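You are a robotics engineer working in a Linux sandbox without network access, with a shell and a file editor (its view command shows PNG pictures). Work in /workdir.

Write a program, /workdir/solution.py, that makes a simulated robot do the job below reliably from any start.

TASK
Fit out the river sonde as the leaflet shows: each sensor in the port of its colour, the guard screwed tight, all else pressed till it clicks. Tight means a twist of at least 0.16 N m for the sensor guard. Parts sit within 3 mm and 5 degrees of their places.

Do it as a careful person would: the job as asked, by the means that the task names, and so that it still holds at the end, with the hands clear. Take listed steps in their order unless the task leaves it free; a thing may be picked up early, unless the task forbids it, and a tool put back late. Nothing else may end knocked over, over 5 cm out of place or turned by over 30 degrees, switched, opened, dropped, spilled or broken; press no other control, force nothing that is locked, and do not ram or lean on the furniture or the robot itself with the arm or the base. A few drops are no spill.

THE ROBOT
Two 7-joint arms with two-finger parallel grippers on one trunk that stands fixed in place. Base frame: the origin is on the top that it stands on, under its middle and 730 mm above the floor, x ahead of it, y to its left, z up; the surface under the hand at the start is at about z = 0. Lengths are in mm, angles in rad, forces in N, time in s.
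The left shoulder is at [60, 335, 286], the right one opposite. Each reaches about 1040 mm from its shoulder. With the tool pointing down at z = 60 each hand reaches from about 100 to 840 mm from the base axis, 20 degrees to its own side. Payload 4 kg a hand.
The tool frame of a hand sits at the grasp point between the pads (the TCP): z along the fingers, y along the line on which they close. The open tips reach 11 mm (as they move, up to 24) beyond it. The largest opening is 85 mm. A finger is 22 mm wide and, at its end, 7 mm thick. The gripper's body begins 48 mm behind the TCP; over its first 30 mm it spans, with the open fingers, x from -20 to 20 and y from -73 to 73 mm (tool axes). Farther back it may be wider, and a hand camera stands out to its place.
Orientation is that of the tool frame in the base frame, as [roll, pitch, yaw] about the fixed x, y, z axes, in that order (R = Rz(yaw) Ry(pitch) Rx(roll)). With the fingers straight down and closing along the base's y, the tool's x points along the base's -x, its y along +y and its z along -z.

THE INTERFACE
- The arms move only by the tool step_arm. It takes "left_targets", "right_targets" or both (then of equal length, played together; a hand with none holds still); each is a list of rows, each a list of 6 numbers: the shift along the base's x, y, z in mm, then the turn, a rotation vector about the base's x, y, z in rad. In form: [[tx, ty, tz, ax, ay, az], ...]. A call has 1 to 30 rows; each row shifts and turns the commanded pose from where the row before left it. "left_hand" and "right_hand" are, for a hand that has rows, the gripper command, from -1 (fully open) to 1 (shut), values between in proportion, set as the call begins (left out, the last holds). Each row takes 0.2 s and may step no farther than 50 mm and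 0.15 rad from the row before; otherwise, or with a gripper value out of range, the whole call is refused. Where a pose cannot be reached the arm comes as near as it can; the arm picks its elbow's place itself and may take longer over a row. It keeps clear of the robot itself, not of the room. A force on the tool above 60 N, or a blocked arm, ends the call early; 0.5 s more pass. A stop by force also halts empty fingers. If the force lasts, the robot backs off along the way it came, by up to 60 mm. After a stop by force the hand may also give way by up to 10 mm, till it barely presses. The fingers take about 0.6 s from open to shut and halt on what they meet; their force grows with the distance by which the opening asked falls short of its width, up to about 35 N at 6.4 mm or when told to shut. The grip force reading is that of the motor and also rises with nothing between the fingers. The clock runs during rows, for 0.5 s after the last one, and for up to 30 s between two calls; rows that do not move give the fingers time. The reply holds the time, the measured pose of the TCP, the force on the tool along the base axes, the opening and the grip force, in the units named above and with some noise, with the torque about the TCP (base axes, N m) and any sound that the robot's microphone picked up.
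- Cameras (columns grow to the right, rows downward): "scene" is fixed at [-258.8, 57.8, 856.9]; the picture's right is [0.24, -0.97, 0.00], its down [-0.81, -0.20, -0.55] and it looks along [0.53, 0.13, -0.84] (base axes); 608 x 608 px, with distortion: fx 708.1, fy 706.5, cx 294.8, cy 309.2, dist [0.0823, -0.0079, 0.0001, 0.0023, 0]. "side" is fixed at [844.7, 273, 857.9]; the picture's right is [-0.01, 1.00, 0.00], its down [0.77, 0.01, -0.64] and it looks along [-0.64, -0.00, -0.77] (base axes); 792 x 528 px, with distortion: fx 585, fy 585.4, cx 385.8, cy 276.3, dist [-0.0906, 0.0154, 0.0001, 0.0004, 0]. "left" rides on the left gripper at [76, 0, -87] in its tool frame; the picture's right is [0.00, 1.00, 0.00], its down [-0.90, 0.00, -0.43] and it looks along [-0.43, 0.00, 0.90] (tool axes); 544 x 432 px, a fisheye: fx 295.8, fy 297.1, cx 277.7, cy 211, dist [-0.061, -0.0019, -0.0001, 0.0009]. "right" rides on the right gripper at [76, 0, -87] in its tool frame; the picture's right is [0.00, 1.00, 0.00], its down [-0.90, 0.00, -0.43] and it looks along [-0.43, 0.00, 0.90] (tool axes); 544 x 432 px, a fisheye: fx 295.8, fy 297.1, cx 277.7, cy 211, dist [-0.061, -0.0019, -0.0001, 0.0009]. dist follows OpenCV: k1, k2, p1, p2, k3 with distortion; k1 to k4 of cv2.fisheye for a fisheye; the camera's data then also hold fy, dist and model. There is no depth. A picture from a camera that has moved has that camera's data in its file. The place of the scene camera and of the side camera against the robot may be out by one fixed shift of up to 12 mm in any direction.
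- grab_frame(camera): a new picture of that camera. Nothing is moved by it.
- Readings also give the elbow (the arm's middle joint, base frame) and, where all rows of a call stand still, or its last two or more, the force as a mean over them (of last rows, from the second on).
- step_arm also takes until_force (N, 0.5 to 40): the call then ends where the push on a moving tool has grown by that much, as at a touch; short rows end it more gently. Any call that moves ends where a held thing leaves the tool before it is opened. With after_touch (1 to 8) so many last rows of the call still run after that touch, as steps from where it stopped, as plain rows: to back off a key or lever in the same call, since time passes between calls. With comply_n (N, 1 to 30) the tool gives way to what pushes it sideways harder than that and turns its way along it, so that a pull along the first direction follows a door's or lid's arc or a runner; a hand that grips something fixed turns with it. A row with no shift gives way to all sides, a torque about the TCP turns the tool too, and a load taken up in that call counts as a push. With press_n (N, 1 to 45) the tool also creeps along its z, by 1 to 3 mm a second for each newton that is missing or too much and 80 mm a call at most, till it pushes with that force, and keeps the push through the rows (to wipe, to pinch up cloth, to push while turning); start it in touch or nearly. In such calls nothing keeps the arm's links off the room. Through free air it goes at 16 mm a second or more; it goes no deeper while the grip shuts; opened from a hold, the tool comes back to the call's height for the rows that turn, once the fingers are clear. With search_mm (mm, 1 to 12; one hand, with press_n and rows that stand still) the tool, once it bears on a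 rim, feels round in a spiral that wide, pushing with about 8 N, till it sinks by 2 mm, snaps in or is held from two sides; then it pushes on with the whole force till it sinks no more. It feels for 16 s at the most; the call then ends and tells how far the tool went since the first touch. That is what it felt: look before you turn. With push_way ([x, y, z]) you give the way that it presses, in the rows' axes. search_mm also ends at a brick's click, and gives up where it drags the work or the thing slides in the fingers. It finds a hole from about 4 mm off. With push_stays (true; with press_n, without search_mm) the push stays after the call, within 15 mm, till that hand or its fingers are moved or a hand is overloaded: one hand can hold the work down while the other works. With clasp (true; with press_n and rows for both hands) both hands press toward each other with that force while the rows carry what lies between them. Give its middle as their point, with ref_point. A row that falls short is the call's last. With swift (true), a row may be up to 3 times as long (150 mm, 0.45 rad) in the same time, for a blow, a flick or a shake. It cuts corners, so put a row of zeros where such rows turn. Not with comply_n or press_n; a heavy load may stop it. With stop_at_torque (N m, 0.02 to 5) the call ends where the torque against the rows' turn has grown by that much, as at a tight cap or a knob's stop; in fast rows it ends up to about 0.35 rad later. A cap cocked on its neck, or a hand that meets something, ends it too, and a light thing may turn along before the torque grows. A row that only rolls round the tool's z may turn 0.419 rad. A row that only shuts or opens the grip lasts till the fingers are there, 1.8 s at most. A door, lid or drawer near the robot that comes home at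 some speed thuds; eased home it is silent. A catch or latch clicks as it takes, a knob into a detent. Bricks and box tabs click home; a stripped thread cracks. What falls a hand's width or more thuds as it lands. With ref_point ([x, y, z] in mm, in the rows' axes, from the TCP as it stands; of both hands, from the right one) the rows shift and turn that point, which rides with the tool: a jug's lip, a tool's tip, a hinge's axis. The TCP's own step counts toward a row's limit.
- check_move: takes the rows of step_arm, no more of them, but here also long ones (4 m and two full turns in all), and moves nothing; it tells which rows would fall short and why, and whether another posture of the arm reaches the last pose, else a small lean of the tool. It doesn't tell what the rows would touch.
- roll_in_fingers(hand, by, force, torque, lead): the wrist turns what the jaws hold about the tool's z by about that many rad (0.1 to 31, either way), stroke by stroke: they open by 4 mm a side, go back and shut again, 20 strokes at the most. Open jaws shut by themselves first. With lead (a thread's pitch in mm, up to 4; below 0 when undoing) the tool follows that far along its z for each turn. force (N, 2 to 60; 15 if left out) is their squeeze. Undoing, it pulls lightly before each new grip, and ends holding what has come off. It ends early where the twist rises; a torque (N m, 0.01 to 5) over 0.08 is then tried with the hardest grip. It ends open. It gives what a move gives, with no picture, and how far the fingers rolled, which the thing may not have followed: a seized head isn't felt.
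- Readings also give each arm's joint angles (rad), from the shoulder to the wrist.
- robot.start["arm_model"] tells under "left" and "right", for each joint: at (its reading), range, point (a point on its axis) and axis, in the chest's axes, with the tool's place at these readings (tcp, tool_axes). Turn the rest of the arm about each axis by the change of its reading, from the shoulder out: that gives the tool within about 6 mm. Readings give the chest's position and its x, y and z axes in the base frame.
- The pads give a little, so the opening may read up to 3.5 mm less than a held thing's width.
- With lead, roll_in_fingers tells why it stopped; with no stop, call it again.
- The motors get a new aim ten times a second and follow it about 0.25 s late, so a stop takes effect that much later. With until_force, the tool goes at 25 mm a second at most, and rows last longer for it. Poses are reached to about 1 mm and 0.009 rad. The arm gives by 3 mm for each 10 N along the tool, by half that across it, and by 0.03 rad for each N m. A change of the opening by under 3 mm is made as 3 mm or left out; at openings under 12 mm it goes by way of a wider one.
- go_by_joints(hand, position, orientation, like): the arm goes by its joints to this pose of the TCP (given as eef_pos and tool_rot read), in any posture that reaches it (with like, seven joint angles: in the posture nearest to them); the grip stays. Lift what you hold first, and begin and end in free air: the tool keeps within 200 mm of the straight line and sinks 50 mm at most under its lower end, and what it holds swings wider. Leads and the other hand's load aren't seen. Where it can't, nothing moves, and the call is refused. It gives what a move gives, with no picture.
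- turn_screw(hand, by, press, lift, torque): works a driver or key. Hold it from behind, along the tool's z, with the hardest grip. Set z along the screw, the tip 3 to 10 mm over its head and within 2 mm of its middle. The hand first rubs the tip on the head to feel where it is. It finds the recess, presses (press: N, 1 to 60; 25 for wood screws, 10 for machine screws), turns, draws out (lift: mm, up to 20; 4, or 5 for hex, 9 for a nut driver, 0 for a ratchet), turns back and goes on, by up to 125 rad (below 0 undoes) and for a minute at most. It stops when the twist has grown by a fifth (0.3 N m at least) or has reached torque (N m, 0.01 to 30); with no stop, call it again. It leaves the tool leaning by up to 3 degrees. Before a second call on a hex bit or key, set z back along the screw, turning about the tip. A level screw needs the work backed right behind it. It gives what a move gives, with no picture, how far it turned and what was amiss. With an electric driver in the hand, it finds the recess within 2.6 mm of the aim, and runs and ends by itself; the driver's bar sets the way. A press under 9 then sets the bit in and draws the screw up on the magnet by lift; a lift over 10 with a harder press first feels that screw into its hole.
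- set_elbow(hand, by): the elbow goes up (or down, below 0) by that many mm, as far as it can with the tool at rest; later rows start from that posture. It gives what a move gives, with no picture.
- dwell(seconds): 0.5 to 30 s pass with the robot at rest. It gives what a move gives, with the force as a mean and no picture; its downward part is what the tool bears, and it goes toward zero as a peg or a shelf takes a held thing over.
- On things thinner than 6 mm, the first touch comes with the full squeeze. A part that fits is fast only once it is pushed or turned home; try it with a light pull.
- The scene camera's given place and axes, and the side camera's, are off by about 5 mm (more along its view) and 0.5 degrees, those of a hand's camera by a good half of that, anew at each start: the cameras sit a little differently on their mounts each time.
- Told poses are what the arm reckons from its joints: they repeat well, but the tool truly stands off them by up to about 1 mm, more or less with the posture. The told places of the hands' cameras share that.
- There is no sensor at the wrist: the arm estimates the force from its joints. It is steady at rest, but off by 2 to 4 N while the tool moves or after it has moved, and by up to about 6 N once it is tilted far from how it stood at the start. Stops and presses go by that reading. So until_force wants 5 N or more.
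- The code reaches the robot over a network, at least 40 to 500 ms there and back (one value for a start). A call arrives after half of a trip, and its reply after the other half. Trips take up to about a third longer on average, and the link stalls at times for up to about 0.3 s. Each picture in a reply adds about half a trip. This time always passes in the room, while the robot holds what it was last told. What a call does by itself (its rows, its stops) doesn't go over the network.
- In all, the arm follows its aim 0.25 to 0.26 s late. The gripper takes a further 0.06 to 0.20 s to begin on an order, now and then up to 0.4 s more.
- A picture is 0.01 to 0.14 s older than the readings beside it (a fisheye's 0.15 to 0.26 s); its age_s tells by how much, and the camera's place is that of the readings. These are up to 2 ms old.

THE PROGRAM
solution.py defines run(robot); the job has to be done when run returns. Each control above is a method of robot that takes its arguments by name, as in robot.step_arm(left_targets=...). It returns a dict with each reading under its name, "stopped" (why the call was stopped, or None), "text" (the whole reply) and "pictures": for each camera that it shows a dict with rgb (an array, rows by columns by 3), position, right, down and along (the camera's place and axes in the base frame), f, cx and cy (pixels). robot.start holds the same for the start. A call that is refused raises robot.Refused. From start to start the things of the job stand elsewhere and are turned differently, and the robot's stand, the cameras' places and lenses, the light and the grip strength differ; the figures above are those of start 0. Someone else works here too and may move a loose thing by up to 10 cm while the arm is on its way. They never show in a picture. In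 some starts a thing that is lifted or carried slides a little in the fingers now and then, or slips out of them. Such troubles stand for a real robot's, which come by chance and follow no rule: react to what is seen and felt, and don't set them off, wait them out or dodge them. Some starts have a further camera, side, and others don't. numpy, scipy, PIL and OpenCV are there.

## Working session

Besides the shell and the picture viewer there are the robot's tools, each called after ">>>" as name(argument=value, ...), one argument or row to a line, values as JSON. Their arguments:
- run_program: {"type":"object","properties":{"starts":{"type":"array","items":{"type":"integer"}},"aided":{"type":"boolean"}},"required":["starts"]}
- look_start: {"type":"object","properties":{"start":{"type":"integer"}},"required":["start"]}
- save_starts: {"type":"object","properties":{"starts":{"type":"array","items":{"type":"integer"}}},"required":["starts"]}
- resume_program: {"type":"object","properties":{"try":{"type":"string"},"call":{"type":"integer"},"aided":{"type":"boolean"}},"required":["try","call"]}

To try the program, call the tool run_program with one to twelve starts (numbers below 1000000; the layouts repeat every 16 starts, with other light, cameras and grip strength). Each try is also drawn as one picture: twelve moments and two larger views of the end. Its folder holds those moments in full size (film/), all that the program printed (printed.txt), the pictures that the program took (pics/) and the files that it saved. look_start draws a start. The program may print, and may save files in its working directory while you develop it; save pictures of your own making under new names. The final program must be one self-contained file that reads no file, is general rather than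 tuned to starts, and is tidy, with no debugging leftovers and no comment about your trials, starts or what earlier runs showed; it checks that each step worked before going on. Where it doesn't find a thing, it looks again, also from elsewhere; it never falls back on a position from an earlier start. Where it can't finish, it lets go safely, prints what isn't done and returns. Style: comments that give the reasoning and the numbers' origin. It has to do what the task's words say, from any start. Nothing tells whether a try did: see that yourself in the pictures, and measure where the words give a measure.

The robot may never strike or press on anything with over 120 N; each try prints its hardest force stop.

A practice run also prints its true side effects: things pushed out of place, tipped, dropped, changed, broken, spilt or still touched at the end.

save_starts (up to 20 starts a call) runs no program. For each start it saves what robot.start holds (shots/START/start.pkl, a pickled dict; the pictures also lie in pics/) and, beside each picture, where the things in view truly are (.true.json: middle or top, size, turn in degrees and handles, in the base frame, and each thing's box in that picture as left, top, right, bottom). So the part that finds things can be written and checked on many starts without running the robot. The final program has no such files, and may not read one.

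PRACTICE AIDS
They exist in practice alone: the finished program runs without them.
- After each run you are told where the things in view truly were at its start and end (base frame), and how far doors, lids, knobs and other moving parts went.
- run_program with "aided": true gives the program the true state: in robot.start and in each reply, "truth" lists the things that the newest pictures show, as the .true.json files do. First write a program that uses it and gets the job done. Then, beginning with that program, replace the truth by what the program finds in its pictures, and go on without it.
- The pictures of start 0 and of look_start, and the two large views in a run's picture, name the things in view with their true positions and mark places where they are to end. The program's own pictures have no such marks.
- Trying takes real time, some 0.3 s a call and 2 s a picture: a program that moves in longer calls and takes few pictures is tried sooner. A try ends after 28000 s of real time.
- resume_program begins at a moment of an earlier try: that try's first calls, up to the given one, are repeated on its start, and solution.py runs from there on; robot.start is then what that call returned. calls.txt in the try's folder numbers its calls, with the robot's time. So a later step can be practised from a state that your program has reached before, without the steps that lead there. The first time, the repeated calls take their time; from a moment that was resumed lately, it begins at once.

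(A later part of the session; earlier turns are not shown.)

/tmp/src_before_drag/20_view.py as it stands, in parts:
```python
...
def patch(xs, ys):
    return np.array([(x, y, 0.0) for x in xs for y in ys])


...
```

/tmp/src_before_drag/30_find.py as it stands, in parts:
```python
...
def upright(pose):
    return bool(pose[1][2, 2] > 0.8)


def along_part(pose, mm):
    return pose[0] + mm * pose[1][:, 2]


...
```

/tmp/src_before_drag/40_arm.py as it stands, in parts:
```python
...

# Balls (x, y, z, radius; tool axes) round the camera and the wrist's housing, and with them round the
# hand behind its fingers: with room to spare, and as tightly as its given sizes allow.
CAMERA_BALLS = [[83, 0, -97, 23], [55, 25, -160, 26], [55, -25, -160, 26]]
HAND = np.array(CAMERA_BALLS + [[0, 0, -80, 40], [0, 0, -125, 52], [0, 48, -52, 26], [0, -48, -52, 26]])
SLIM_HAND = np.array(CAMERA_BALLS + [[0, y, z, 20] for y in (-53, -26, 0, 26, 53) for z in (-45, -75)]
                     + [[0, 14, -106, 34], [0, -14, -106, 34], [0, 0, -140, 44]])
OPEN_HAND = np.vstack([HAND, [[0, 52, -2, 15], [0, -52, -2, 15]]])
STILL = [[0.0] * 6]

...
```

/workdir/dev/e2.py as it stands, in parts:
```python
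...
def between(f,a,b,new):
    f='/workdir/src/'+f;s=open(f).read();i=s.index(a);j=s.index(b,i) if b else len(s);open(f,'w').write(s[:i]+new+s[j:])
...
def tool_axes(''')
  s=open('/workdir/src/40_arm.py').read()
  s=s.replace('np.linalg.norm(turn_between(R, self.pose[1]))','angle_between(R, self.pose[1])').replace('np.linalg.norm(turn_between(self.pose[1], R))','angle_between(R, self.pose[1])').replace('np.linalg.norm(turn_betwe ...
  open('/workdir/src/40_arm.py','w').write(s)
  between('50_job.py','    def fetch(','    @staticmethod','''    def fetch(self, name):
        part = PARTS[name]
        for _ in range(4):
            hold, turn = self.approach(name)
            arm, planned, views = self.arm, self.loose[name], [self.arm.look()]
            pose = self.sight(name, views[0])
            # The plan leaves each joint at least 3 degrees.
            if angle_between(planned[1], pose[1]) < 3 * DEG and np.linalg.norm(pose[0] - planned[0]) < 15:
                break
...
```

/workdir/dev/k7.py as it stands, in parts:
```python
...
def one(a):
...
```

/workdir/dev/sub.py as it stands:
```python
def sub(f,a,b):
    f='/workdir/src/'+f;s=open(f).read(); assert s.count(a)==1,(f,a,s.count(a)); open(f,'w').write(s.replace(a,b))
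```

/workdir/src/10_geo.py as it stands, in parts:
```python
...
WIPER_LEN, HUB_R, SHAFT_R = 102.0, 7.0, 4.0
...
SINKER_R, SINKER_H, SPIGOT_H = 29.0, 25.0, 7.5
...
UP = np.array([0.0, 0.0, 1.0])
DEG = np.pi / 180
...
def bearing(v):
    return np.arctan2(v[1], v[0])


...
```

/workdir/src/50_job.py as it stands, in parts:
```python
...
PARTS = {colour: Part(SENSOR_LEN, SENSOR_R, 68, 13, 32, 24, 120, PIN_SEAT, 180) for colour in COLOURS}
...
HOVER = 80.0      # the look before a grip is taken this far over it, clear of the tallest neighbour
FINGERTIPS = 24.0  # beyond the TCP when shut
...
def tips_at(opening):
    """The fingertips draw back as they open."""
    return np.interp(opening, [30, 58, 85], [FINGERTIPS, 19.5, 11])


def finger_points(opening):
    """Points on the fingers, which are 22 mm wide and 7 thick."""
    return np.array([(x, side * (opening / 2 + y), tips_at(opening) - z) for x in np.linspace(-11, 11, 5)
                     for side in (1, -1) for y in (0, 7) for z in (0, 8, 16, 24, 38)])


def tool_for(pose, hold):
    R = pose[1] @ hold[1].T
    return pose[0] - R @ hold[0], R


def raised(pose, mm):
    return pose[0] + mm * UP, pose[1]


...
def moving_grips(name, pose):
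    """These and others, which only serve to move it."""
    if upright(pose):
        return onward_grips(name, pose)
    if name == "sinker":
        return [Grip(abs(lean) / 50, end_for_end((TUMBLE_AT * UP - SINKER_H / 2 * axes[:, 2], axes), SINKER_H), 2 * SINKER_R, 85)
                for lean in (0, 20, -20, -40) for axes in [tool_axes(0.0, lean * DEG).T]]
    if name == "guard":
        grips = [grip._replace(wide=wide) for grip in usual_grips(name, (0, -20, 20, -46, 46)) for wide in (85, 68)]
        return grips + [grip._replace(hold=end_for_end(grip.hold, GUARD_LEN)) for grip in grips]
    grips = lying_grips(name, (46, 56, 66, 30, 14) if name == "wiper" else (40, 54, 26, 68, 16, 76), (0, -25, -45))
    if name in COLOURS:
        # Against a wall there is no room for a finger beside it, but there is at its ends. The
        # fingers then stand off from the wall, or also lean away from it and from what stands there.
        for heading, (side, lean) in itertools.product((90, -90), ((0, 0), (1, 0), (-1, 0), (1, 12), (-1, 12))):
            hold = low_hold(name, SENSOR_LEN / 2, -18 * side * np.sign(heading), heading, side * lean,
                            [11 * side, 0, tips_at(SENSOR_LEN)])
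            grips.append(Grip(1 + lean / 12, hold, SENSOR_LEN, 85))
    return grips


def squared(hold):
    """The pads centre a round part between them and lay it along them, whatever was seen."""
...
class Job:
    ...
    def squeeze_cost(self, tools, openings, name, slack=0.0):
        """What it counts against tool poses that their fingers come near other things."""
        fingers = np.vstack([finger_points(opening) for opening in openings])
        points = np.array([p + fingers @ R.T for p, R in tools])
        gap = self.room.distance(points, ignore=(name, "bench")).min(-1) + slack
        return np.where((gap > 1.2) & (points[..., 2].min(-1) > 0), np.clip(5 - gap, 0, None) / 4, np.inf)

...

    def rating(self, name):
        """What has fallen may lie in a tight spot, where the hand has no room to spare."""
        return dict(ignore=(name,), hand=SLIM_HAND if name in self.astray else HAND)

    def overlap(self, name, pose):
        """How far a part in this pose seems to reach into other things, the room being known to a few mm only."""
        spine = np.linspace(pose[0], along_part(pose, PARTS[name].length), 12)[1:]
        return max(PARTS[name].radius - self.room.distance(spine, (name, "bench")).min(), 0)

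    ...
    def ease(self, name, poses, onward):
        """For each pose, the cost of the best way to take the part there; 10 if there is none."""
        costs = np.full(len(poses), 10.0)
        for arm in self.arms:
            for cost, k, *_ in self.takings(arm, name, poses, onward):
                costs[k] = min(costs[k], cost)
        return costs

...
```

View /workdir/dev/o.png

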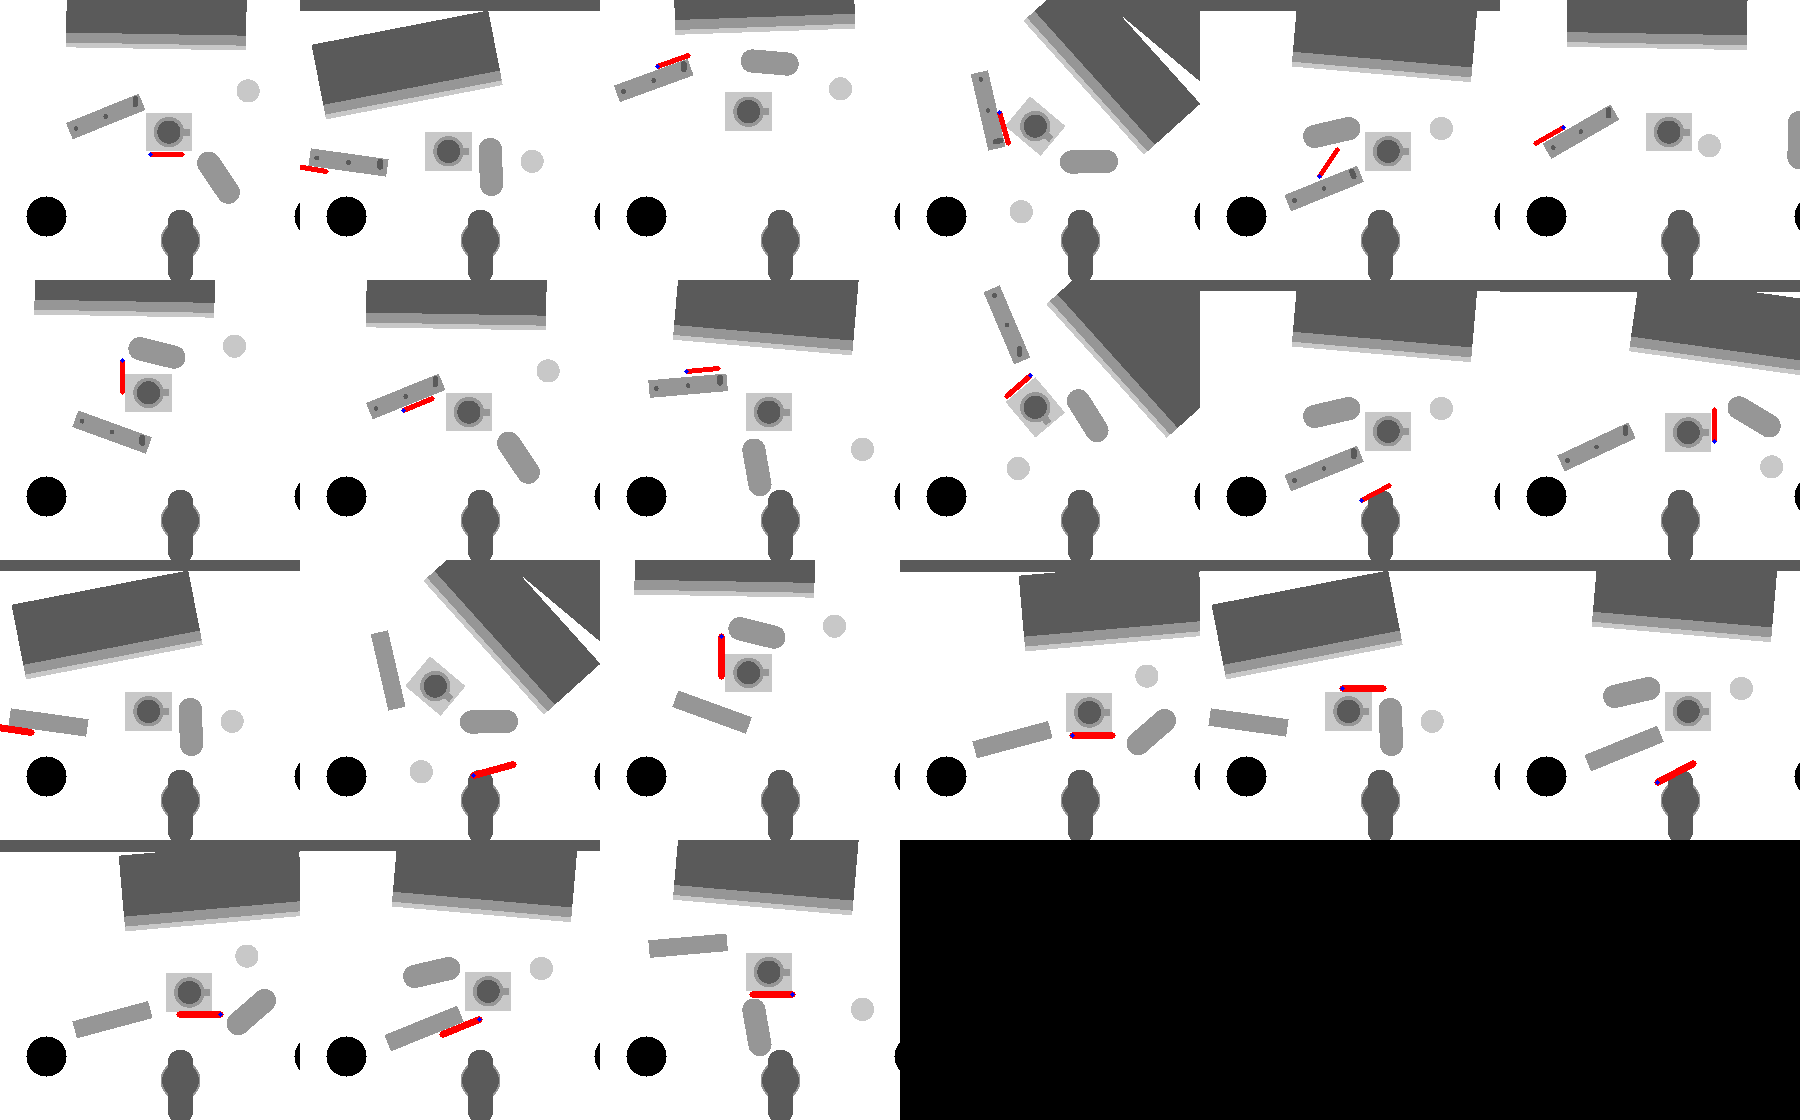

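```bash
cd /workdir/dev && export OMP_NUM_THREADS=1 && python3 - <<'E'
from sub import sub
from e2 import between
between('40_arm.py','# Balls (x, y, z, radius; tool axes)','STILL =','''# Balls (x, y, z, radius; tool axes) round the camera and the wrist's housing, and with them round the
# hand behind its fingers: with room to spare, and tightly, when the fingers are nearly shut.
CAMERA_BALLS = [[83, 0, -97, 23], [55, 25, -160, 26], [55, -25, -160, 26]]
HAND = np.array(CAMERA_BALLS + [[0, 0, -80, 40], [0, 0, -125, 52], [0, 48, -52, 26], [0, -48, -52, 26]])
OPEN_HAND = np.vstack([HAND, [[0, 52, -2, 15], [0, -52, -2, 15]]])
SHUT_HAND = np.array(CAMERA_BALLS + [[0, y, -40, 19] for y in (-24, 0, 24)] + [[0, y, -68, 20] for y in (-45, -22, 0, 22, 45)]
                     + [[0, 12, -106, 34], [0, -12, -106, 34], [0, 0, -140, 44]])
''')
between('50_job.py','def finger_points','def tool_for','''def finger_points(opening):
    """Points on the fingers, which are 22 mm wide and 7 thick, and on the links that spread out behind them."""
    profile = list(itertools.product((0, 7), (0, 8, 16, 24, 38))) + [(19, 45), (31, 52)]
    return np.array([(x, side * (opening / 2 + y), tips_at(opening) - z) for x in np.linspace(-11, 11, 5)
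                     for side in (1, -1) for y, z in profile])


''')
between('50_job.py','''    def rating(self''','''    def overlap''','''    def rating(self, name):
        """A rod that has fallen may lie in a tight spot, where the hand has no room to spare."""
        lies = PARTS[name].radius <= HUB_R and name in self.astray and not upright(self.loose.get(name, self.source))
        return dict(ignore=(name,), hand=SHUT_HAND if lies else HAND)

''')
between('50_job.py','''        if name == "sinker":
            crests''','''        rated =''','''        if name == "sinker":
            crests = [middle + SINKER_H / 2 * UP]
        else:
            # The guard is closed at its ends only, and the wiper has its brush at one.
            crests = [along_part(pose, mm) + (SHAFT_R if name == "wiper" else part.radius) * UP
                      for mm in ((14, 110) if name == "guard" else (16, 44, 72))]
        slack, ways, tools = min(self.overlap(name, pose), 4) * (name != "sinker"), [], []
        for crest, heading in itertools.product(crests, np.arange(0, 360, 20) * DEG):
            # To keep off a wall, the tips may press with any point that is 3 mm within their edge.
            R, spots = tool_axes(bearing(axis) + heading), patch((0, 4, -4, 8, -8), (0, 4, -4))
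            choice = [(crest - R @ (spot + FINGERTIPS * UP), R) for spot in spots]
            tools.append(choice[np.argmin(self.squeeze_cost(choice, [0], name, slack) + np.abs(spots).sum(1) / 16)])
        for shift, end, gain in zip(shifts, ends, self.ease(name, ends, False) if ends else []):
            paths = [[(p + share * shift, R) for share in np.linspace(0, 1, 5)] for p, R in tools]
            tight = self.squeeze_cost(sum(paths, []), [0], name, slack).reshape(len(paths), -1).max(1)
            ways += [(end, [raised(path[0], HOVER)] + path, gain + np.linalg.norm(shift) / 200 + cost)
                     for path, cost in zip(paths, tight) if np.isfinite(cost)]
''')
E
../dev/build.sh; time MODE= python3 k7.py 64 red wiper
```

```text
red A111D-D---1-11DDD111DA1DDADD1DD1DADAA111A-AD1D-1D11D1-DDD111ADD1 {'D': 23, 'A': 9, 'E': 0, '1': 24, '2': 0, '-': 8} 3.645979166030884
wiper D1D1D-D1-1D111-AD1A1DD1DD1DD1A11A1D1A11A1-1A1D-1D11D11ADD-1A1DA1 {'D': 19, 'A': 10, 'E': 0, '1': 29, '2': 0, '-': 6} 3.867802143096924
real	2m43.477s
user	5m2.976s
sys	0m4.438s
```

View /workdir/dev/o.png

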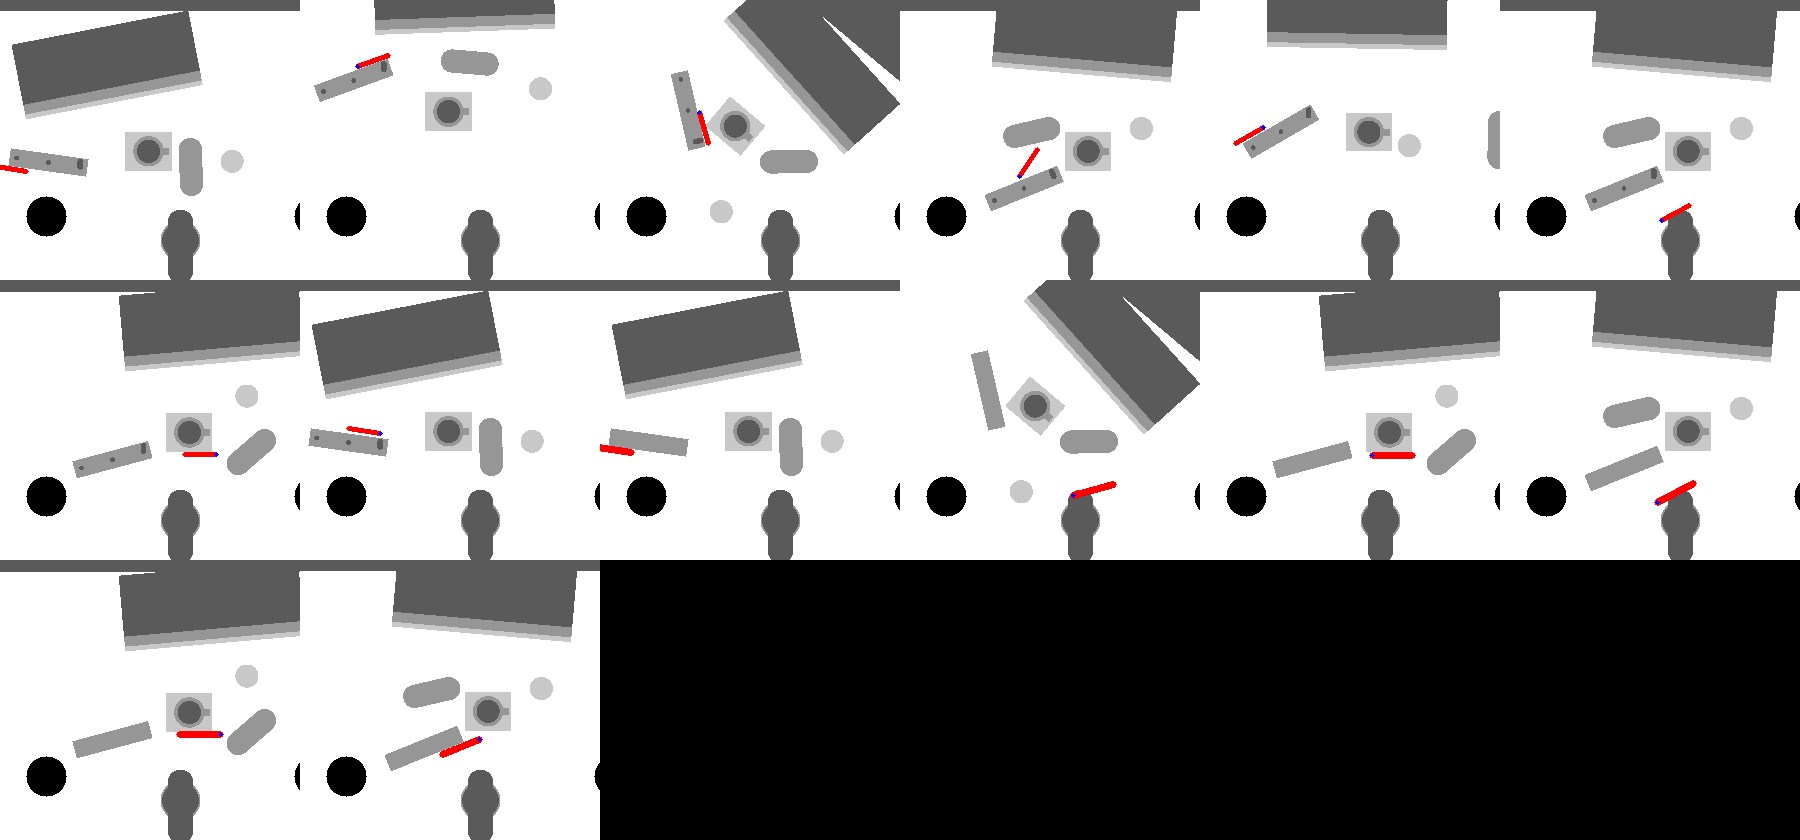

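```bash
cd /workdir; ls; wc -l src/*; cat src/10_geo.py
```

```text
__pycache__
dev
pics
runs
shots
solution.py
src
start0
   119 src/10_geo.py
   217 src/20_view.py
   288 src/30_find.py
   426 src/40_arm.py
   914 src/50_job.py
  1964 total

import itertools
from collections import namedtuple

import cv2
import numpy as np
from scipy.ndimage import gaussian_filter, gaussian_filter1d, map_coordinates
from scipy.optimize import least_squares
from scipy.spatial.distance import cdist
from scipy.spatial.transform import Rotation

# --------------------------------------------------------------------------
# Sizes in mm, measured on the parts with the hand cameras and by touch. The
# bench top is z = 0.
# --------------------------------------------------------------------------
COLOURS = ("yellow", "red", "blue", "green")   # leaflet, steps 2 and 3
FACE_Z = 83.0             # the sonde's face, which carries the ports
PORT_R = 15.56            # from the sonde's axis to a coloured port: they form a 22 mm square
RING_R, RING_Z = 7.0, 84.0   # outer radius and top of a port's coloured ring
PORT_DEPTH = 10.0         # a pin's tip sinks this far when it is home
PLATE_Z, PLATE_HALF = 12.0, (48.5, 58.0)   # the plate under the sonde
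CLAMP_R, CLAMP_Z, LUG_REACH = 38.0, 40.0, 52.0
HOLDER_Z, HOLDER_HALF = 37.0, (98.0, 22.0)
HOLDER_FLOOR = 7.0        # bottom of the holder's holes
HOLDER_PITCH = 40.0
SENSOR_LEN, SENSOR_R = 80.0, 6.0
SLEEVE = (28.8, 74.9)     # the coloured sleeve, from the pin's tip; the black cap follows
WIPER_LEN, HUB_R, SHAFT_R = 102.0, 7.0, 4.0
BRUSH_LOW, BRUSH_TOP, BRUSH_REACH, BRUSH_WIDTH = 87.0, 91.0, 21.0, 6.0    # the arm that carries its brush
WIPER_SLOPE = 0.039       # rad: lying, it rests on its hub and on its thinner pin
WIPER_SAG = 0.023         # rad: the brush's weight tips the wiper that way as far as its hole allows
GUARD_LEN, GUARD_R, RIB_R = 122.0, 29.0, 29.5   # the ribs on its bands make its outline
THREAD_BAND, TOP_BAND = 30.0, 24.0   # the guard's closed ends: the longer one is threaded
GUARD_REST_Z = 74.0       # its foot when it lies on the start of the thread
GUARD_HOME_Z = 68.0       # and on the sonde's shoulder, three turns later
THREAD_PITCH = 2.0
SINKER_R, SINKER_H, SPIGOT_H = 29.0, 25.0, 7.5
SINKER_FACE_R, SPIGOT_FACE_R = 25.0, 23.0     # its flat faces, within their chamfers
LEAFLET_W, LEAFLET_H, LEAFLET_LEAN, LEAFLET_DEPTH = 420.0, 265.0, 0.5, 193.0

# The trunk: a foot, a plate on it and a pole that leans back; (end, end, radius).
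TRUNK = (((0, 0, 0), (0, 0, 60), 50), ((-75, 0, 100), (45, 0, 100), 38),
         ((0, 0, 105), (-225, 0, 1000), 28))

UP = np.array([0.0, 0.0, 1.0])
DEG = np.pi / 180


class Trouble(Exception):
    """A step went wrong in a way that a fresh look and another try may mend."""


class NoGrip(Trouble):
    """Neither hand has room to take the part where it is."""


def unit(v):
    v = np.asarray(v, float)
    return v / np.maximum(np.linalg.norm(v, axis=-1, keepdims=True), 1e-9)


def wrap(angle):
    return (angle + np.pi) % (2 * np.pi) - np.pi


def level(angle):
    """The level unit vector(s) at this bearing."""
    return np.stack([np.cos(angle), np.sin(angle), 0 * np.asarray(angle, float)], -1)


def bearing(v):
    return np.arctan2(v[1], v[0])


def at_height(p, z):
    return np.array([p[0], p[1], z], float)


def spin(vectors):
    """Rotation matrices of rotation vectors, in any batch shape."""
    v = np.asarray(vectors, float)
    return Rotation.from_rotvec(v.reshape(-1, 3)).as_matrix().reshape(v.shape + (3,))


def turn_between(a, b):
    """The rotation vector(s), in base axes, from orientation a to b."""
    m = b @ np.swapaxes(a, -1, -2)
    return Rotation.from_matrix(m.reshape(-1, 3, 3)).as_rotvec().reshape(m.shape[:-1])


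def angle_between(a, b):
    return np.linalg.norm(turn_between(a, b))


def tool_axes(heading, lean=0.0):
    """Fingers down and closing level; the camera looks toward `heading`, and
    the fingers lean that way by `lean` (at 90 degrees the camera is beneath)."""
    return spin(UP * heading) @ spin([0, -lean, 0]) @ np.diag([-1.0, 1.0, -1.0])


def in_hand(tool, pose):
    """A pose (place, axes) as seen in the tool's axes."""
    return tool[1].T @ (pose[0] - tool[0]), tool[1].T @ pose[1]


def in_room(tool, hold):
    return tool[0] + tool[1] @ hold[0], tool[1] @ hold[1]


def across(axis):
    """Two unit vectors square to the axis and to each other."""
    a = unit(np.cross(axis, UP if abs(axis[2]) < 0.9 else [1.0, 0, 0]))
    return a, np.cross(axis, a)


def to_segment(points, a, b):
    a, d = np.asarray(a, float), np.subtract(b, a, dtype=float)
    t = np.clip((points - a) @ d / max(d @ d, 1e-9), 0, 1)
    return np.linalg.norm(points - a - t[..., None] * d, axis=-1)
```

```bash
cd /workdir; cat src/40_arm.py
```

```text
# --------------------------------------------------------------------------
# Arms. The robot keeps clear of itself but not of the room, and it picks the
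# elbow's place by taking the smallest joint step for each row. So each route
# is played through on a model first.
# --------------------------------------------------------------------------
class Chain:
    """One arm's kinematics, for whole batches of poses at a time."""

    def __init__(self, start, side):
        model = start["arm_model"][side]
        origin, axes = np.array(start["chest position"]), np.array(start["chest axes"])
        self.reading = np.array(model["at"])
        self.low, self.high = np.array(model["range"]).T
        self.points = np.array(model["point"]) @ axes + origin
        self.axes = unit(np.array(model["axis"]) @ axes)
        self.tcp = np.array(model["tcp"]) @ axes + origin
        self.tool = Rotation.from_matrix((np.array(model["tool_axes"]) @ axes).T).as_matrix()
        # With all joints at zero the arm stands straight up, its axes along z and y in turn.
        tcp, self.upright, joints, along = self.forward(np.zeros(7))
        self.signs = np.sign(along.sum(1))
        self.shoulder = at_height(joints[0], joints[1, 2])
        self.links = np.diff([joints[1, 2], joints[3, 2], joints[5, 2], tcp[2]])

    def forward(self, q):
        """The TCP, the tool's axes, and a point and the axis of each joint."""
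        q = np.asarray(q, float)
        turns = spin(self.axes * (q - self.reading)[..., None])
        R, t = np.broadcast_to(np.eye(3), q.shape[:-1] + (3, 3)), np.zeros(q.shape[:-1] + (3,))
        joints, along = [], []
        for i in range(7):
            joints.append(R @ self.points[i] + t)
            along.append(R @ self.axes[i])
            R = R @ turns[..., i, :, :]
            t = joints[-1] - R @ self.points[i]
        return R @ self.tcp + t, R @ self.tool, np.stack(joints, -2), np.stack(along, -2)

    def toward(self, q, p, R):
        """The smallest joint step toward a pose nearby, and how far off (mm) q was."""
        tcp, tool, joints, along = self.forward(q)
        J = np.concatenate([np.cross(along, tcp[..., None, :] - joints) / 1000, along], -1)
        gap = np.concatenate([(p - tcp) / 1000, turn_between(tool, R)], -1)
        step = J @ np.linalg.solve(np.swapaxes(J, -1, -2) @ J + 1e-5 * np.eye(6), gap[..., None])
        return q + np.clip(step[..., 0], -0.5, 0.5), 1000 * np.linalg.norm(gap, axis=-1)

    def posture(self, p, R, swivel=0.0):
        """Joint angles for a pose, with the elbow `swivel` off its highest place
        (NaN if out of reach): a shoulder-elbow-wrist triangle, then polished."""
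        upper, fore, hand = self.links
        wrist = p - hand * R[..., 2] - self.shoulder
        span, n = np.linalg.norm(wrist, axis=-1, keepdims=True), unit(wrist)
        cos = np.clip((upper ** 2 + span ** 2 - fore ** 2) / (2 * upper * span), -0.999, 0.999)
        aside, swivel = unit(np.cross(UP, n)), np.asarray(swivel)[..., None]
        u = n * cos + np.sqrt(1 - cos ** 2) * (np.cross(n, aside) * np.cos(swivel) + aside * np.sin(swivel))
        v = unit(wrist - upper * u)
        hinge = unit(np.cross(u, v))

        def zyz(m):
            return np.stack([np.arctan2(m[..., 1, 2], m[..., 0, 2]), np.arccos(np.clip(m[..., 2, 2], -1, 1)),
                             np.arctan2(m[..., 2, 1], -m[..., 2, 0])], -1)

        def untwisted(angles, k):
            flipped = wrap(angles * [1, -1, 1] + [np.pi, 0, np.pi])
            return np.where(np.abs(angles[..., k:k + 1]) > 0.75 * np.pi, flipped, angles)

        first = untwisted(zyz(np.stack([np.cross(hinge, u), hinge, u], -1)), 2)
        last = untwisted(zyz(np.stack([np.cross(hinge, v), hinge, v], -2) @ R @ self.upright.T), 0)
        bend = np.arccos(np.clip((u * v).sum(-1, keepdims=True), -1, 1))
        q = np.concatenate([first, bend, last], -1) * self.signs
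        for _ in range(4):
            q, off = self.toward(q, p, R)
        return np.where(off[..., None] < 1, q, np.nan)

    def follow(self, q, p, R):
        """The postures that the robot will take along a dense row of poses."""
        postures = []
        for k in range(len(p)):
            for _ in range(2):
                q, off = self.toward(q, p[k], R[k])
            if off > 10:
                return None
            postures.append(q)
        return np.array(postures)

    def slack(self, q):
        """How far the joint nearest its end still is from it."""
        return np.minimum(q - self.low, self.high - q).min(-1)


# Balls (x, y, z, radius; tool axes) round the camera and the wrist's housing, and with them round the
# hand behind its fingers: with room to spare, and tightly, when the fingers are nearly shut.
CAMERA_BALLS = [[83, 0, -97, 23], [55, 25, -160, 26], [55, -25, -160, 26]]
HAND = np.array(CAMERA_BALLS + [[0, 0, -80, 40], [0, 0, -125, 52], [0, 48, -52, 26], [0, -48, -52, 26]])
OPEN_HAND = np.vstack([HAND, [[0, 52, -2, 15], [0, -52, -2, 15]]])
SHUT_HAND = np.array(CAMERA_BALLS + [[0, y, -40, 19] for y in (-24, 0, 24)] + [[0, y, -68, 20] for y in (-45, -22, 0, 22, 45)]
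                     + [[0, 12, -106, 34], [0, -12, -106, 34], [0, 0, -140, 44]])
STILL = [[0.0] * 6]


def dense(poses, mm=25.0, rad=0.1):
    """Poses at small steps along straight moves through the given ones."""
    ps, Rs = [poses[0][0]], [poses[0][1]]
    for (p0, R0), (p1, R1) in zip(poses, poses[1:]):
        turn = turn_between(R0, R1)
        n = int(max(np.linalg.norm(p1 - p0) / mm, np.linalg.norm(turn) / rad) + 0.999)
        for k in range(1, n + 1):
            ps.append(p0 + (p1 - p0) * k / n)
            Rs.append(spin(turn * k / n) @ R0)
    return np.array(ps), np.array(Rs)


def rows_along(p, R):
    return np.hstack([np.diff(p, axis=0), turn_between(R[:-1], R[1:])]).tolist()


# An upright body: a rectangle on the bench, grown by a radius, and its height.
Body = namedtuple("Body", "middle angle half radius top")


class Room:
    """What the arms have to keep clear of."""

    def __init__(self):
        self.things = {}      # bodies by name
        self.leaflet = None   # middle of its lower edge, and the level way into it
        self.bench = None     # the sonde's place, and the level way to the back wall

    def distance(self, points, ignore=()):
        d = [to_segment(points, a, b) - r for a, b, r in TRUNK] + [points[..., 2]] * ("bench" not in ignore)
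        for name, body in self.things.items():
            if name not in ignore:
                beyond = np.abs((points - body.middle) @ spin(UP * body.angle)[:, :2]) - body.half
                aside = np.linalg.norm(np.maximum(beyond, 0), axis=-1) + np.minimum(beyond.max(-1), 0) - body.radius
                over = points[..., 2] - body.top
                d.append(np.where((aside > 0) & (over > 0), np.hypot(aside, over), np.maximum(aside, over)))
        if self.leaflet is not None:
            foot, inward = self.leaflet
            deep, aside = (points - foot) @ inward, (points - foot) @ np.cross(UP, inward)
            d.append(np.max([(LEAFLET_LEAN * points[..., 2] - deep) / np.hypot(1, LEAFLET_LEAN),
                             points[..., 2] - LEAFLET_H, deep - LEAFLET_DEPTH,
                             np.abs(aside) - LEAFLET_W / 2 - 15], axis=0))
        if self.bench is not None:
            # The sonde is screwed square to the bench, near its middle: the walls
            # stand over 350 mm behind it and over 590 mm to either side.
            middle, inward = self.bench
            d.append(350 - (points - middle) @ inward)
            d.append(590 - np.abs((points - middle) @ np.cross(UP, inward)))
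        return np.min(d, axis=0)


class Arm:
    """One arm: its readings, its moves and the routes that are safe for it."""

    def __init__(self, robot, side, room, readings):
        self.robot, self.side, self.room, self.readings = robot, side, room, readings
        self.chain = Chain(robot.start, side)
        self.other = None
        self.hand = OPEN_HAND            # balls round the hand and what it holds
        told = robot.start["pictures"][side]
        axes = Rotation.from_matrix(np.array([told[k] for k in ("right", "down", "along")]).T).as_matrix()
        self.camera = in_hand(self.pose, (told["position"], axes))
        self.mount = np.zeros(6)         # the camera's error on its mount: shift and turn, in its own axes
        self.sonde = None                # the sonde as this arm reckons its place
        self.parked = False
        self.clicked = False             # whether a click was heard since this was last cleared
        self.aim = self.pose             # the commanded pose, from which rows count

    @property
    def pose(self):
        return (np.array(self.readings[self.side + "_eef_pos"]),
                Rotation.from_euler("xyz", self.readings[self.side + "_tool_rot"]).as_matrix())

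    @property
    def q(self):
        return np.array(self.readings[self.side + "_joint angles"])

    @property
    def opening(self):
        return self.readings[self.side + "_opening"]

    def call(self, name, **arguments):
        try:
            reply = getattr(self.robot, name)(**arguments)
        except self.robot.Refused as refusal:
            raise Trouble("the robot refused %s: %s" % (name, refusal))
        self.readings.update(reply)
        self.clicked |= any(word in str(reply.get("heard")) for word in ("snap", "click"))
        return reply

    def step(self, rows, opening=None, **options):
        """Plays rows, 30 to a call, and keeps track of the commanded pose."""
        if opening is not None:
            options[self.side + "_hand"] = float(np.clip(1 - 2 * opening / 85, -1, 1))
        for k in range(0, len(rows), 30):
            part = [[float(x) for x in row] for row in rows[k:k + 30]]
            reply = self.call("step_arm", **{self.side + "_targets": part}, **options)
            p, R = self.aim
            for row in part:
                p, R = p + row[:3], spin(row[3:]) @ R
            # Poses are reached to about 1 mm and 0.009 rad; more means that a
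            # stop, a press or a limit has moved the commanded pose.
            short = np.linalg.norm(self.pose[0] - p) > 2.5 or angle_between(R, self.pose[1]) > 0.025
            self.aim = self.pose if short or reply["stopped"] or "press_n" in options else (p, R)
            if "left the tool" in (reply["stopped"] or ""):
                raise Trouble("the part slipped out of the %s hand" % self.side)
            if reply["stopped"] or "out of reach" in reply["text"]:
                break
        return reply

    def move(self, p, R=None, mm=40.0, **options):
        """A straight move in rows of `mm`."""
        rows = rows_along(*dense([self.aim, (p, self.aim[1] if R is None else R)], mm, 0.12))
        return self.step(rows or STILL, **options)

    def glide(self, poses):
        """Slow straight moves through the poses."""
        if self.step(rows_along(*dense([self.aim] + poses, 10, 0.08)) + STILL)["stopped"]:
            raise Trouble("the %s arm met something" % self.side)

    def creep(self, p, force=8.0, mm=5.0):
        """A slow straight move that ends at a touch; says whether there was one.
        A stop comes 0.25 s late and the arm gives 0.3 mm/N, so 1.5 mm rows overshoot by 6 N."""
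        return bool(self.move(p, mm=mm, until_force=force)["stopped"])

    def reach(self, p):
        """Creeps through what should be free air, and says whether it was. The force
        reading jumps at times, so a stop counts only if it comes twice at one place."""
        stops = []
        while self.creep(p):
            stops.append(self.pose[0])
            if len(stops) > 3 or len(stops) > 1 and np.linalg.norm(stops[-1] - stops[-2]) < 2.5:
                return False
            self.move(self.aim[0] - 5 * unit(p - self.aim[0]))
        return True

    def settle(self, p, R=None):
        """Takes out what the arm is short of a pose close by, as its readings tell.
        About 0.3 mm of that is new with every move, so later gaps count for less."""
        R = self.aim[1] if R is None else R
        for share in (1.0, 0.6, 0.4):
            gap = np.r_[p - self.pose[0], turn_between(self.pose[1], R)]
            if np.linalg.norm(gap[:2]) < 0.45 and abs(gap[2]) < 0.8 and np.linalg.norm(gap[3:]) < 0.005:
                return
            n = int(max(np.linalg.norm(gap[:3]) / 10, np.linalg.norm(gap[3:]) / 0.1)) + 1
            self.step([share * gap / n] * n + STILL)
        if np.linalg.norm(p - self.pose[0]) > 3 or angle_between(R, self.pose[1]) > 0.03:
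            raise Trouble("the %s arm falls short of its aim" % self.side)

    def grip(self, opening):
        """Opens or shuts the fingers and gives them their 0.6 s."""
        self.step(STILL * 3, opening=opening)
        return self.opening

    def look(self):
        """A picture is up to 0.26 s old and the arm lags as much, so it rests first."""
        self.step(STILL)
        return View(self.robot.grab_frame(camera=self.side)["pictures"][self.side], self)

    def balls(self, q, hand):
        """Centres and radii of balls that cover the arm in these postures."""
        tcp, tool, joints, _ = self.chain.forward(q)
        shoulder, elbow, wrist = (joints[..., k, None, :] for k in (1, 3, 5))
        share = np.linspace(0, 1, 6)[1:, None]
        centres = [shoulder + share[1:] * (elbow - shoulder), elbow + share * (wrist - elbow),
                   wrist + share[:2] * 1.1 * (tcp[..., None, :] - wrist),
                   tcp[..., None, :] + hand[:, :3] @ np.swapaxes(tool, -1, -2)]
        return np.concatenate(centres, -2), np.r_[[50.0] * 4, [46.0] * 7, hand[:, 3]]

    def clearance(self, q, hand, ignore=(), other_q=None):
        """The least gap between the arm and the room, the shoulders' columns and the other arm."""
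        centres, radii = self.balls(q, hand)
        gap = self.room.distance(centres, ignore)
        for arm in (self, self.other):
            column = to_segment(centres, at_height(arm.chain.shoulder, 0), arm.chain.shoulder) - 50
            gap = np.minimum(gap, column)
        theirs, sizes = self.other.balls(self.other.q if other_q is None else other_q, OPEN_HAND)
        gap = np.minimum(gap, (cdist(centres.reshape(-1, 3), theirs) - sizes - 25).min(-1).reshape(gap.shape))
        return (gap - radii).min(-1)

    def rest(self):
        """The posture to wait in: upright over its own foot, so that the other arm can
        pass beneath the hand, which is turned inward if a wall is near."""
        inward = -np.sign(self.chain.shoulder[1]) * self.chain.signs[0]
        for turn in (0.0, 0.3, 0.6):
            posture = np.array([inward * turn, -0.25, 0, 0.6, 0, 1.85, np.clip(self.q[6], -2.4, 2.4)])
            centres, radii = self.balls(posture, OPEN_HAND)
            if (self.room.distance(centres) - radii).min() > 28:
                break
        return posture

    def rate(self, options, hand=HAND, ignore=(), other_q=None):
        """For each option, a list of poses to go through: how awkward it is for this arm (inf:
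        impossible), and the best posture for its first pose. The other arm is taken to be at rest."""
        p = np.array([[pose[0] for pose in option] for option in options])
        R = np.array([[pose[1] for pose in option] for option in options])
        costs, firsts, waiting = [], [], self.other.rest() if other_q is None else other_q
        for swivel in (0.0, 0.45, -0.45):
            q = self.chain.posture(p, R, swivel)
            reached = ~np.isnan(q).any(-1)
            q = np.nan_to_num(q)
            slack, gap = self.chain.slack(q), self.clearance(q, hand, ignore, waiting)
            cost = (4 * np.clip(0.35 - slack, 0, None) + np.clip(50 - gap, 0, None) / 30
                    + 2 * np.clip(0.6 - q[..., 3], 0, None)             # a stretched elbow
                    + np.clip(0.35 - np.abs(q[..., 5]), 0, None))       # a straight wrist
            possible = reached & (slack > 0.05) & (gap > 6) & (q[..., 3] > 0.3)
            smooth = (np.abs(np.diff(q, axis=1)).max(-1) < 1.2).all(-1)
            costs.append(np.where(possible.all(-1) & smooth, cost.max(-1) + abs(swivel), np.inf))
            firsts.append(q[:, 0])
        best = np.argmin(costs, axis=0)
        return np.min(costs, axis=0), np.array(firsts)[best, np.arange(len(options))]

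    def route(self, goal, stations, then):
        """Dense poses to the goal, or None. They follow an even turn of all joints through the
        given postures, which keeps these off their ends, and are raised as far as the room demands."""
        even = np.vstack([np.linspace(a, b, int(np.abs(b - a).max() / 0.15) + 2) for a, b in zip([self.q] + stations, stations)])
        p, R, _, _ = self.chain.forward(even)
        share = np.linspace(0, 1, len(p))[:, None]
        p = p + (1 - share) * (self.aim[0] - p[0]) + share * (goal[0] - p[-1])
        R[0], R[-1] = self.aim[1], goal[1]
        ends, best = self.clearance(even[[0, -1]], self.hand), (-np.inf, None)
        for floor in (0, 190, 225, 260, 300, 340, 385, 430):
            raised = [(at_height(a, max(a[2], floor)), b) for a, b in zip(p, R)]
            path = dense([self.aim] + raised + [goal])
            postures = self.chain.follow(self.q, *path)
            if postures is None or self.chain.slack(postures).min() < min(0.03, self.chain.slack(self.q) - 0.005):
                continue
            # 25 mm of room is wanted, but less has to do near an end that has less.
            wanted, gap = np.full(len(postures), 25.0), self.clearance(postures, self.hand)
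            for end, pose in zip(ends, (self.aim, goal)):
                wanted = np.minimum(wanted, end - 3 + 0.1 * np.linalg.norm((path[0] - pose[0])[:, :2], axis=1))
            onward = self.chain.follow(postures[-1], *dense([goal] + then))
            if onward is None or self.chain.slack(onward).min() < 0.03 or (gap < np.minimum(wanted, 6)).any():
                continue
            if (gap >= wanted).all():
                return path
            best = max(best, ((gap - wanted).min(), path), key=lambda b: b[0])
        return best[1]

    def robot_agrees(self, path, then):
        """Asks the robot, which knows its own body best, about a route."""
        keep = np.unique(np.linspace(0, len(path[0]) - 1, 30 - len(then)).round().astype(int))
        p = np.array(list(path[0][keep]) + [pose[0] for pose in then])
        R = np.array(list(path[1][keep]) + [pose[1] for pose in then])
        try:
            return len(p) < 2 or "every row is in reach" in self.robot.check_move(
                **{self.side + "_targets": rows_along(p, R)})["text"]
        except self.robot.Refused:      # too long to be asked about in one go
            return True

    def by_joints(self, posture):
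        """Goes by the joints if that way is free; it also puts the elbow back up."""
        even = np.linspace(self.q, posture, 40)
        gap = self.clearance(even, self.hand)
        if gap.min() < min(25, gap[0] - 3, gap[-1] - 3):
            return False
        p, R, _, _ = self.chain.forward(posture)
        try:
            reply = self.call("go_by_joints", hand=self.side, position=p.tolist(), like=posture.tolist(),
                              orientation=Rotation.from_matrix(R).as_euler("xyz").tolist())
        except Trouble:
            return False
        self.aim = self.pose
        return not reply["stopped"]

    def detours(self, posture):
        """The best of many random postures by way of which to get round what blocks the even turn."""
        shifts = np.random.default_rng(0).normal(size=(400, 7)) * [0.5, 0.45, 0.1, 0.5, 0.4, 0.4, 0.1]
        vias = (self.q + posture) / 2 + shifts
        legs = np.concatenate([np.linspace(end + 0 * vias, vias, 9)[2:] for end in (self.q, posture)])
        cost = (np.clip(35 - self.clearance(legs, self.hand).min(0), 0, None) / 8 + np.linalg.norm(shifts, axis=1)
                + 10 * (self.chain.slack(vias) < 0.2) + 10 * (vias[:, 3] < 0.5))
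        return vias[np.argsort(cost)[:4]]

    def travel(self, poses, posture, opening=None, detour=False):
        """Goes to the first pose so that straight moves through the others can follow."""
        goal, then = poses[0], list(poses[1:])
        if detour:
            path = next(filter(None, (self.route(goal, [via, posture], then) for via in self.detours(posture))), None)
        else:
            path = self.route(goal, [posture], then)
            if path is None:
                here = self.chain.posture(*self.pose)
                drifted = np.abs(here - self.q).max() > 0.25 and self.chain.slack(here) > 0.03
                if drifted and self.by_joints(here):
                    path = self.route(goal, [posture], then)
            if path is None and self.by_joints(posture):
                path = self.route(goal, [posture], then)
        if path is None or not self.robot_agrees(path, then):
            return False
        self.parked = False
        # A part is carried at 75 mm/s, so that it isn't flung if it slips.
        path = thinned(*path) if self.hand is OPEN_HAND else dense(list(zip(*thinned(*path))), 15, 0.08)
        reply = self.step(rows_along(*path) + STILL, opening=opening)
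        if reply["stopped"]:
            raise Trouble("the %s arm met something on its way" % self.side)
        return np.linalg.norm(self.pose[0] - goal[0]) < 4

    def go_to_best(self, options, extra=0.0, opening=None, **rating):
        """Travels to the handiest option that works and returns its index."""
        cost, postures = self.rate(options, **rating)
        cost = cost + extra + 0.1 * np.abs(postures - self.q).max(-1)
        for detour, count in ((False, 6), (True, 4)):
            for k in np.argsort(cost)[:count]:
                if np.isfinite(cost[k]) and self.travel(options[k], postures[k], opening, detour):
                    return k
        raise Trouble("the %s arm finds no way there" % self.side)

    def park(self):
        posture = self.rest()
        if not self.parked and not any(self.travel([self.chain.forward(posture)[:2]], posture, detour=detour)
                                       for detour in (False, True)):
            raise Trouble("the %s arm can't get out of the way" % self.side)
        self.parked = True


def thinned(p, R):
    """Drops poses from a dense route as long as a row stays under 45 mm and 0.14 rad."""
    keep = [0]
    for k in range(1, len(p) - 1):
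        step = p[k + 1] - p[keep[-1]]
        corner = to_segment(p[k], p[keep[-1]], p[k + 1]) > 2
        if corner or np.linalg.norm(step) > 45 or angle_between(R[keep[-1]], R[k + 1]) > 0.14:
            keep.append(k)
    keep.append(len(p) - 1)
    return p[keep], R[keep]
```

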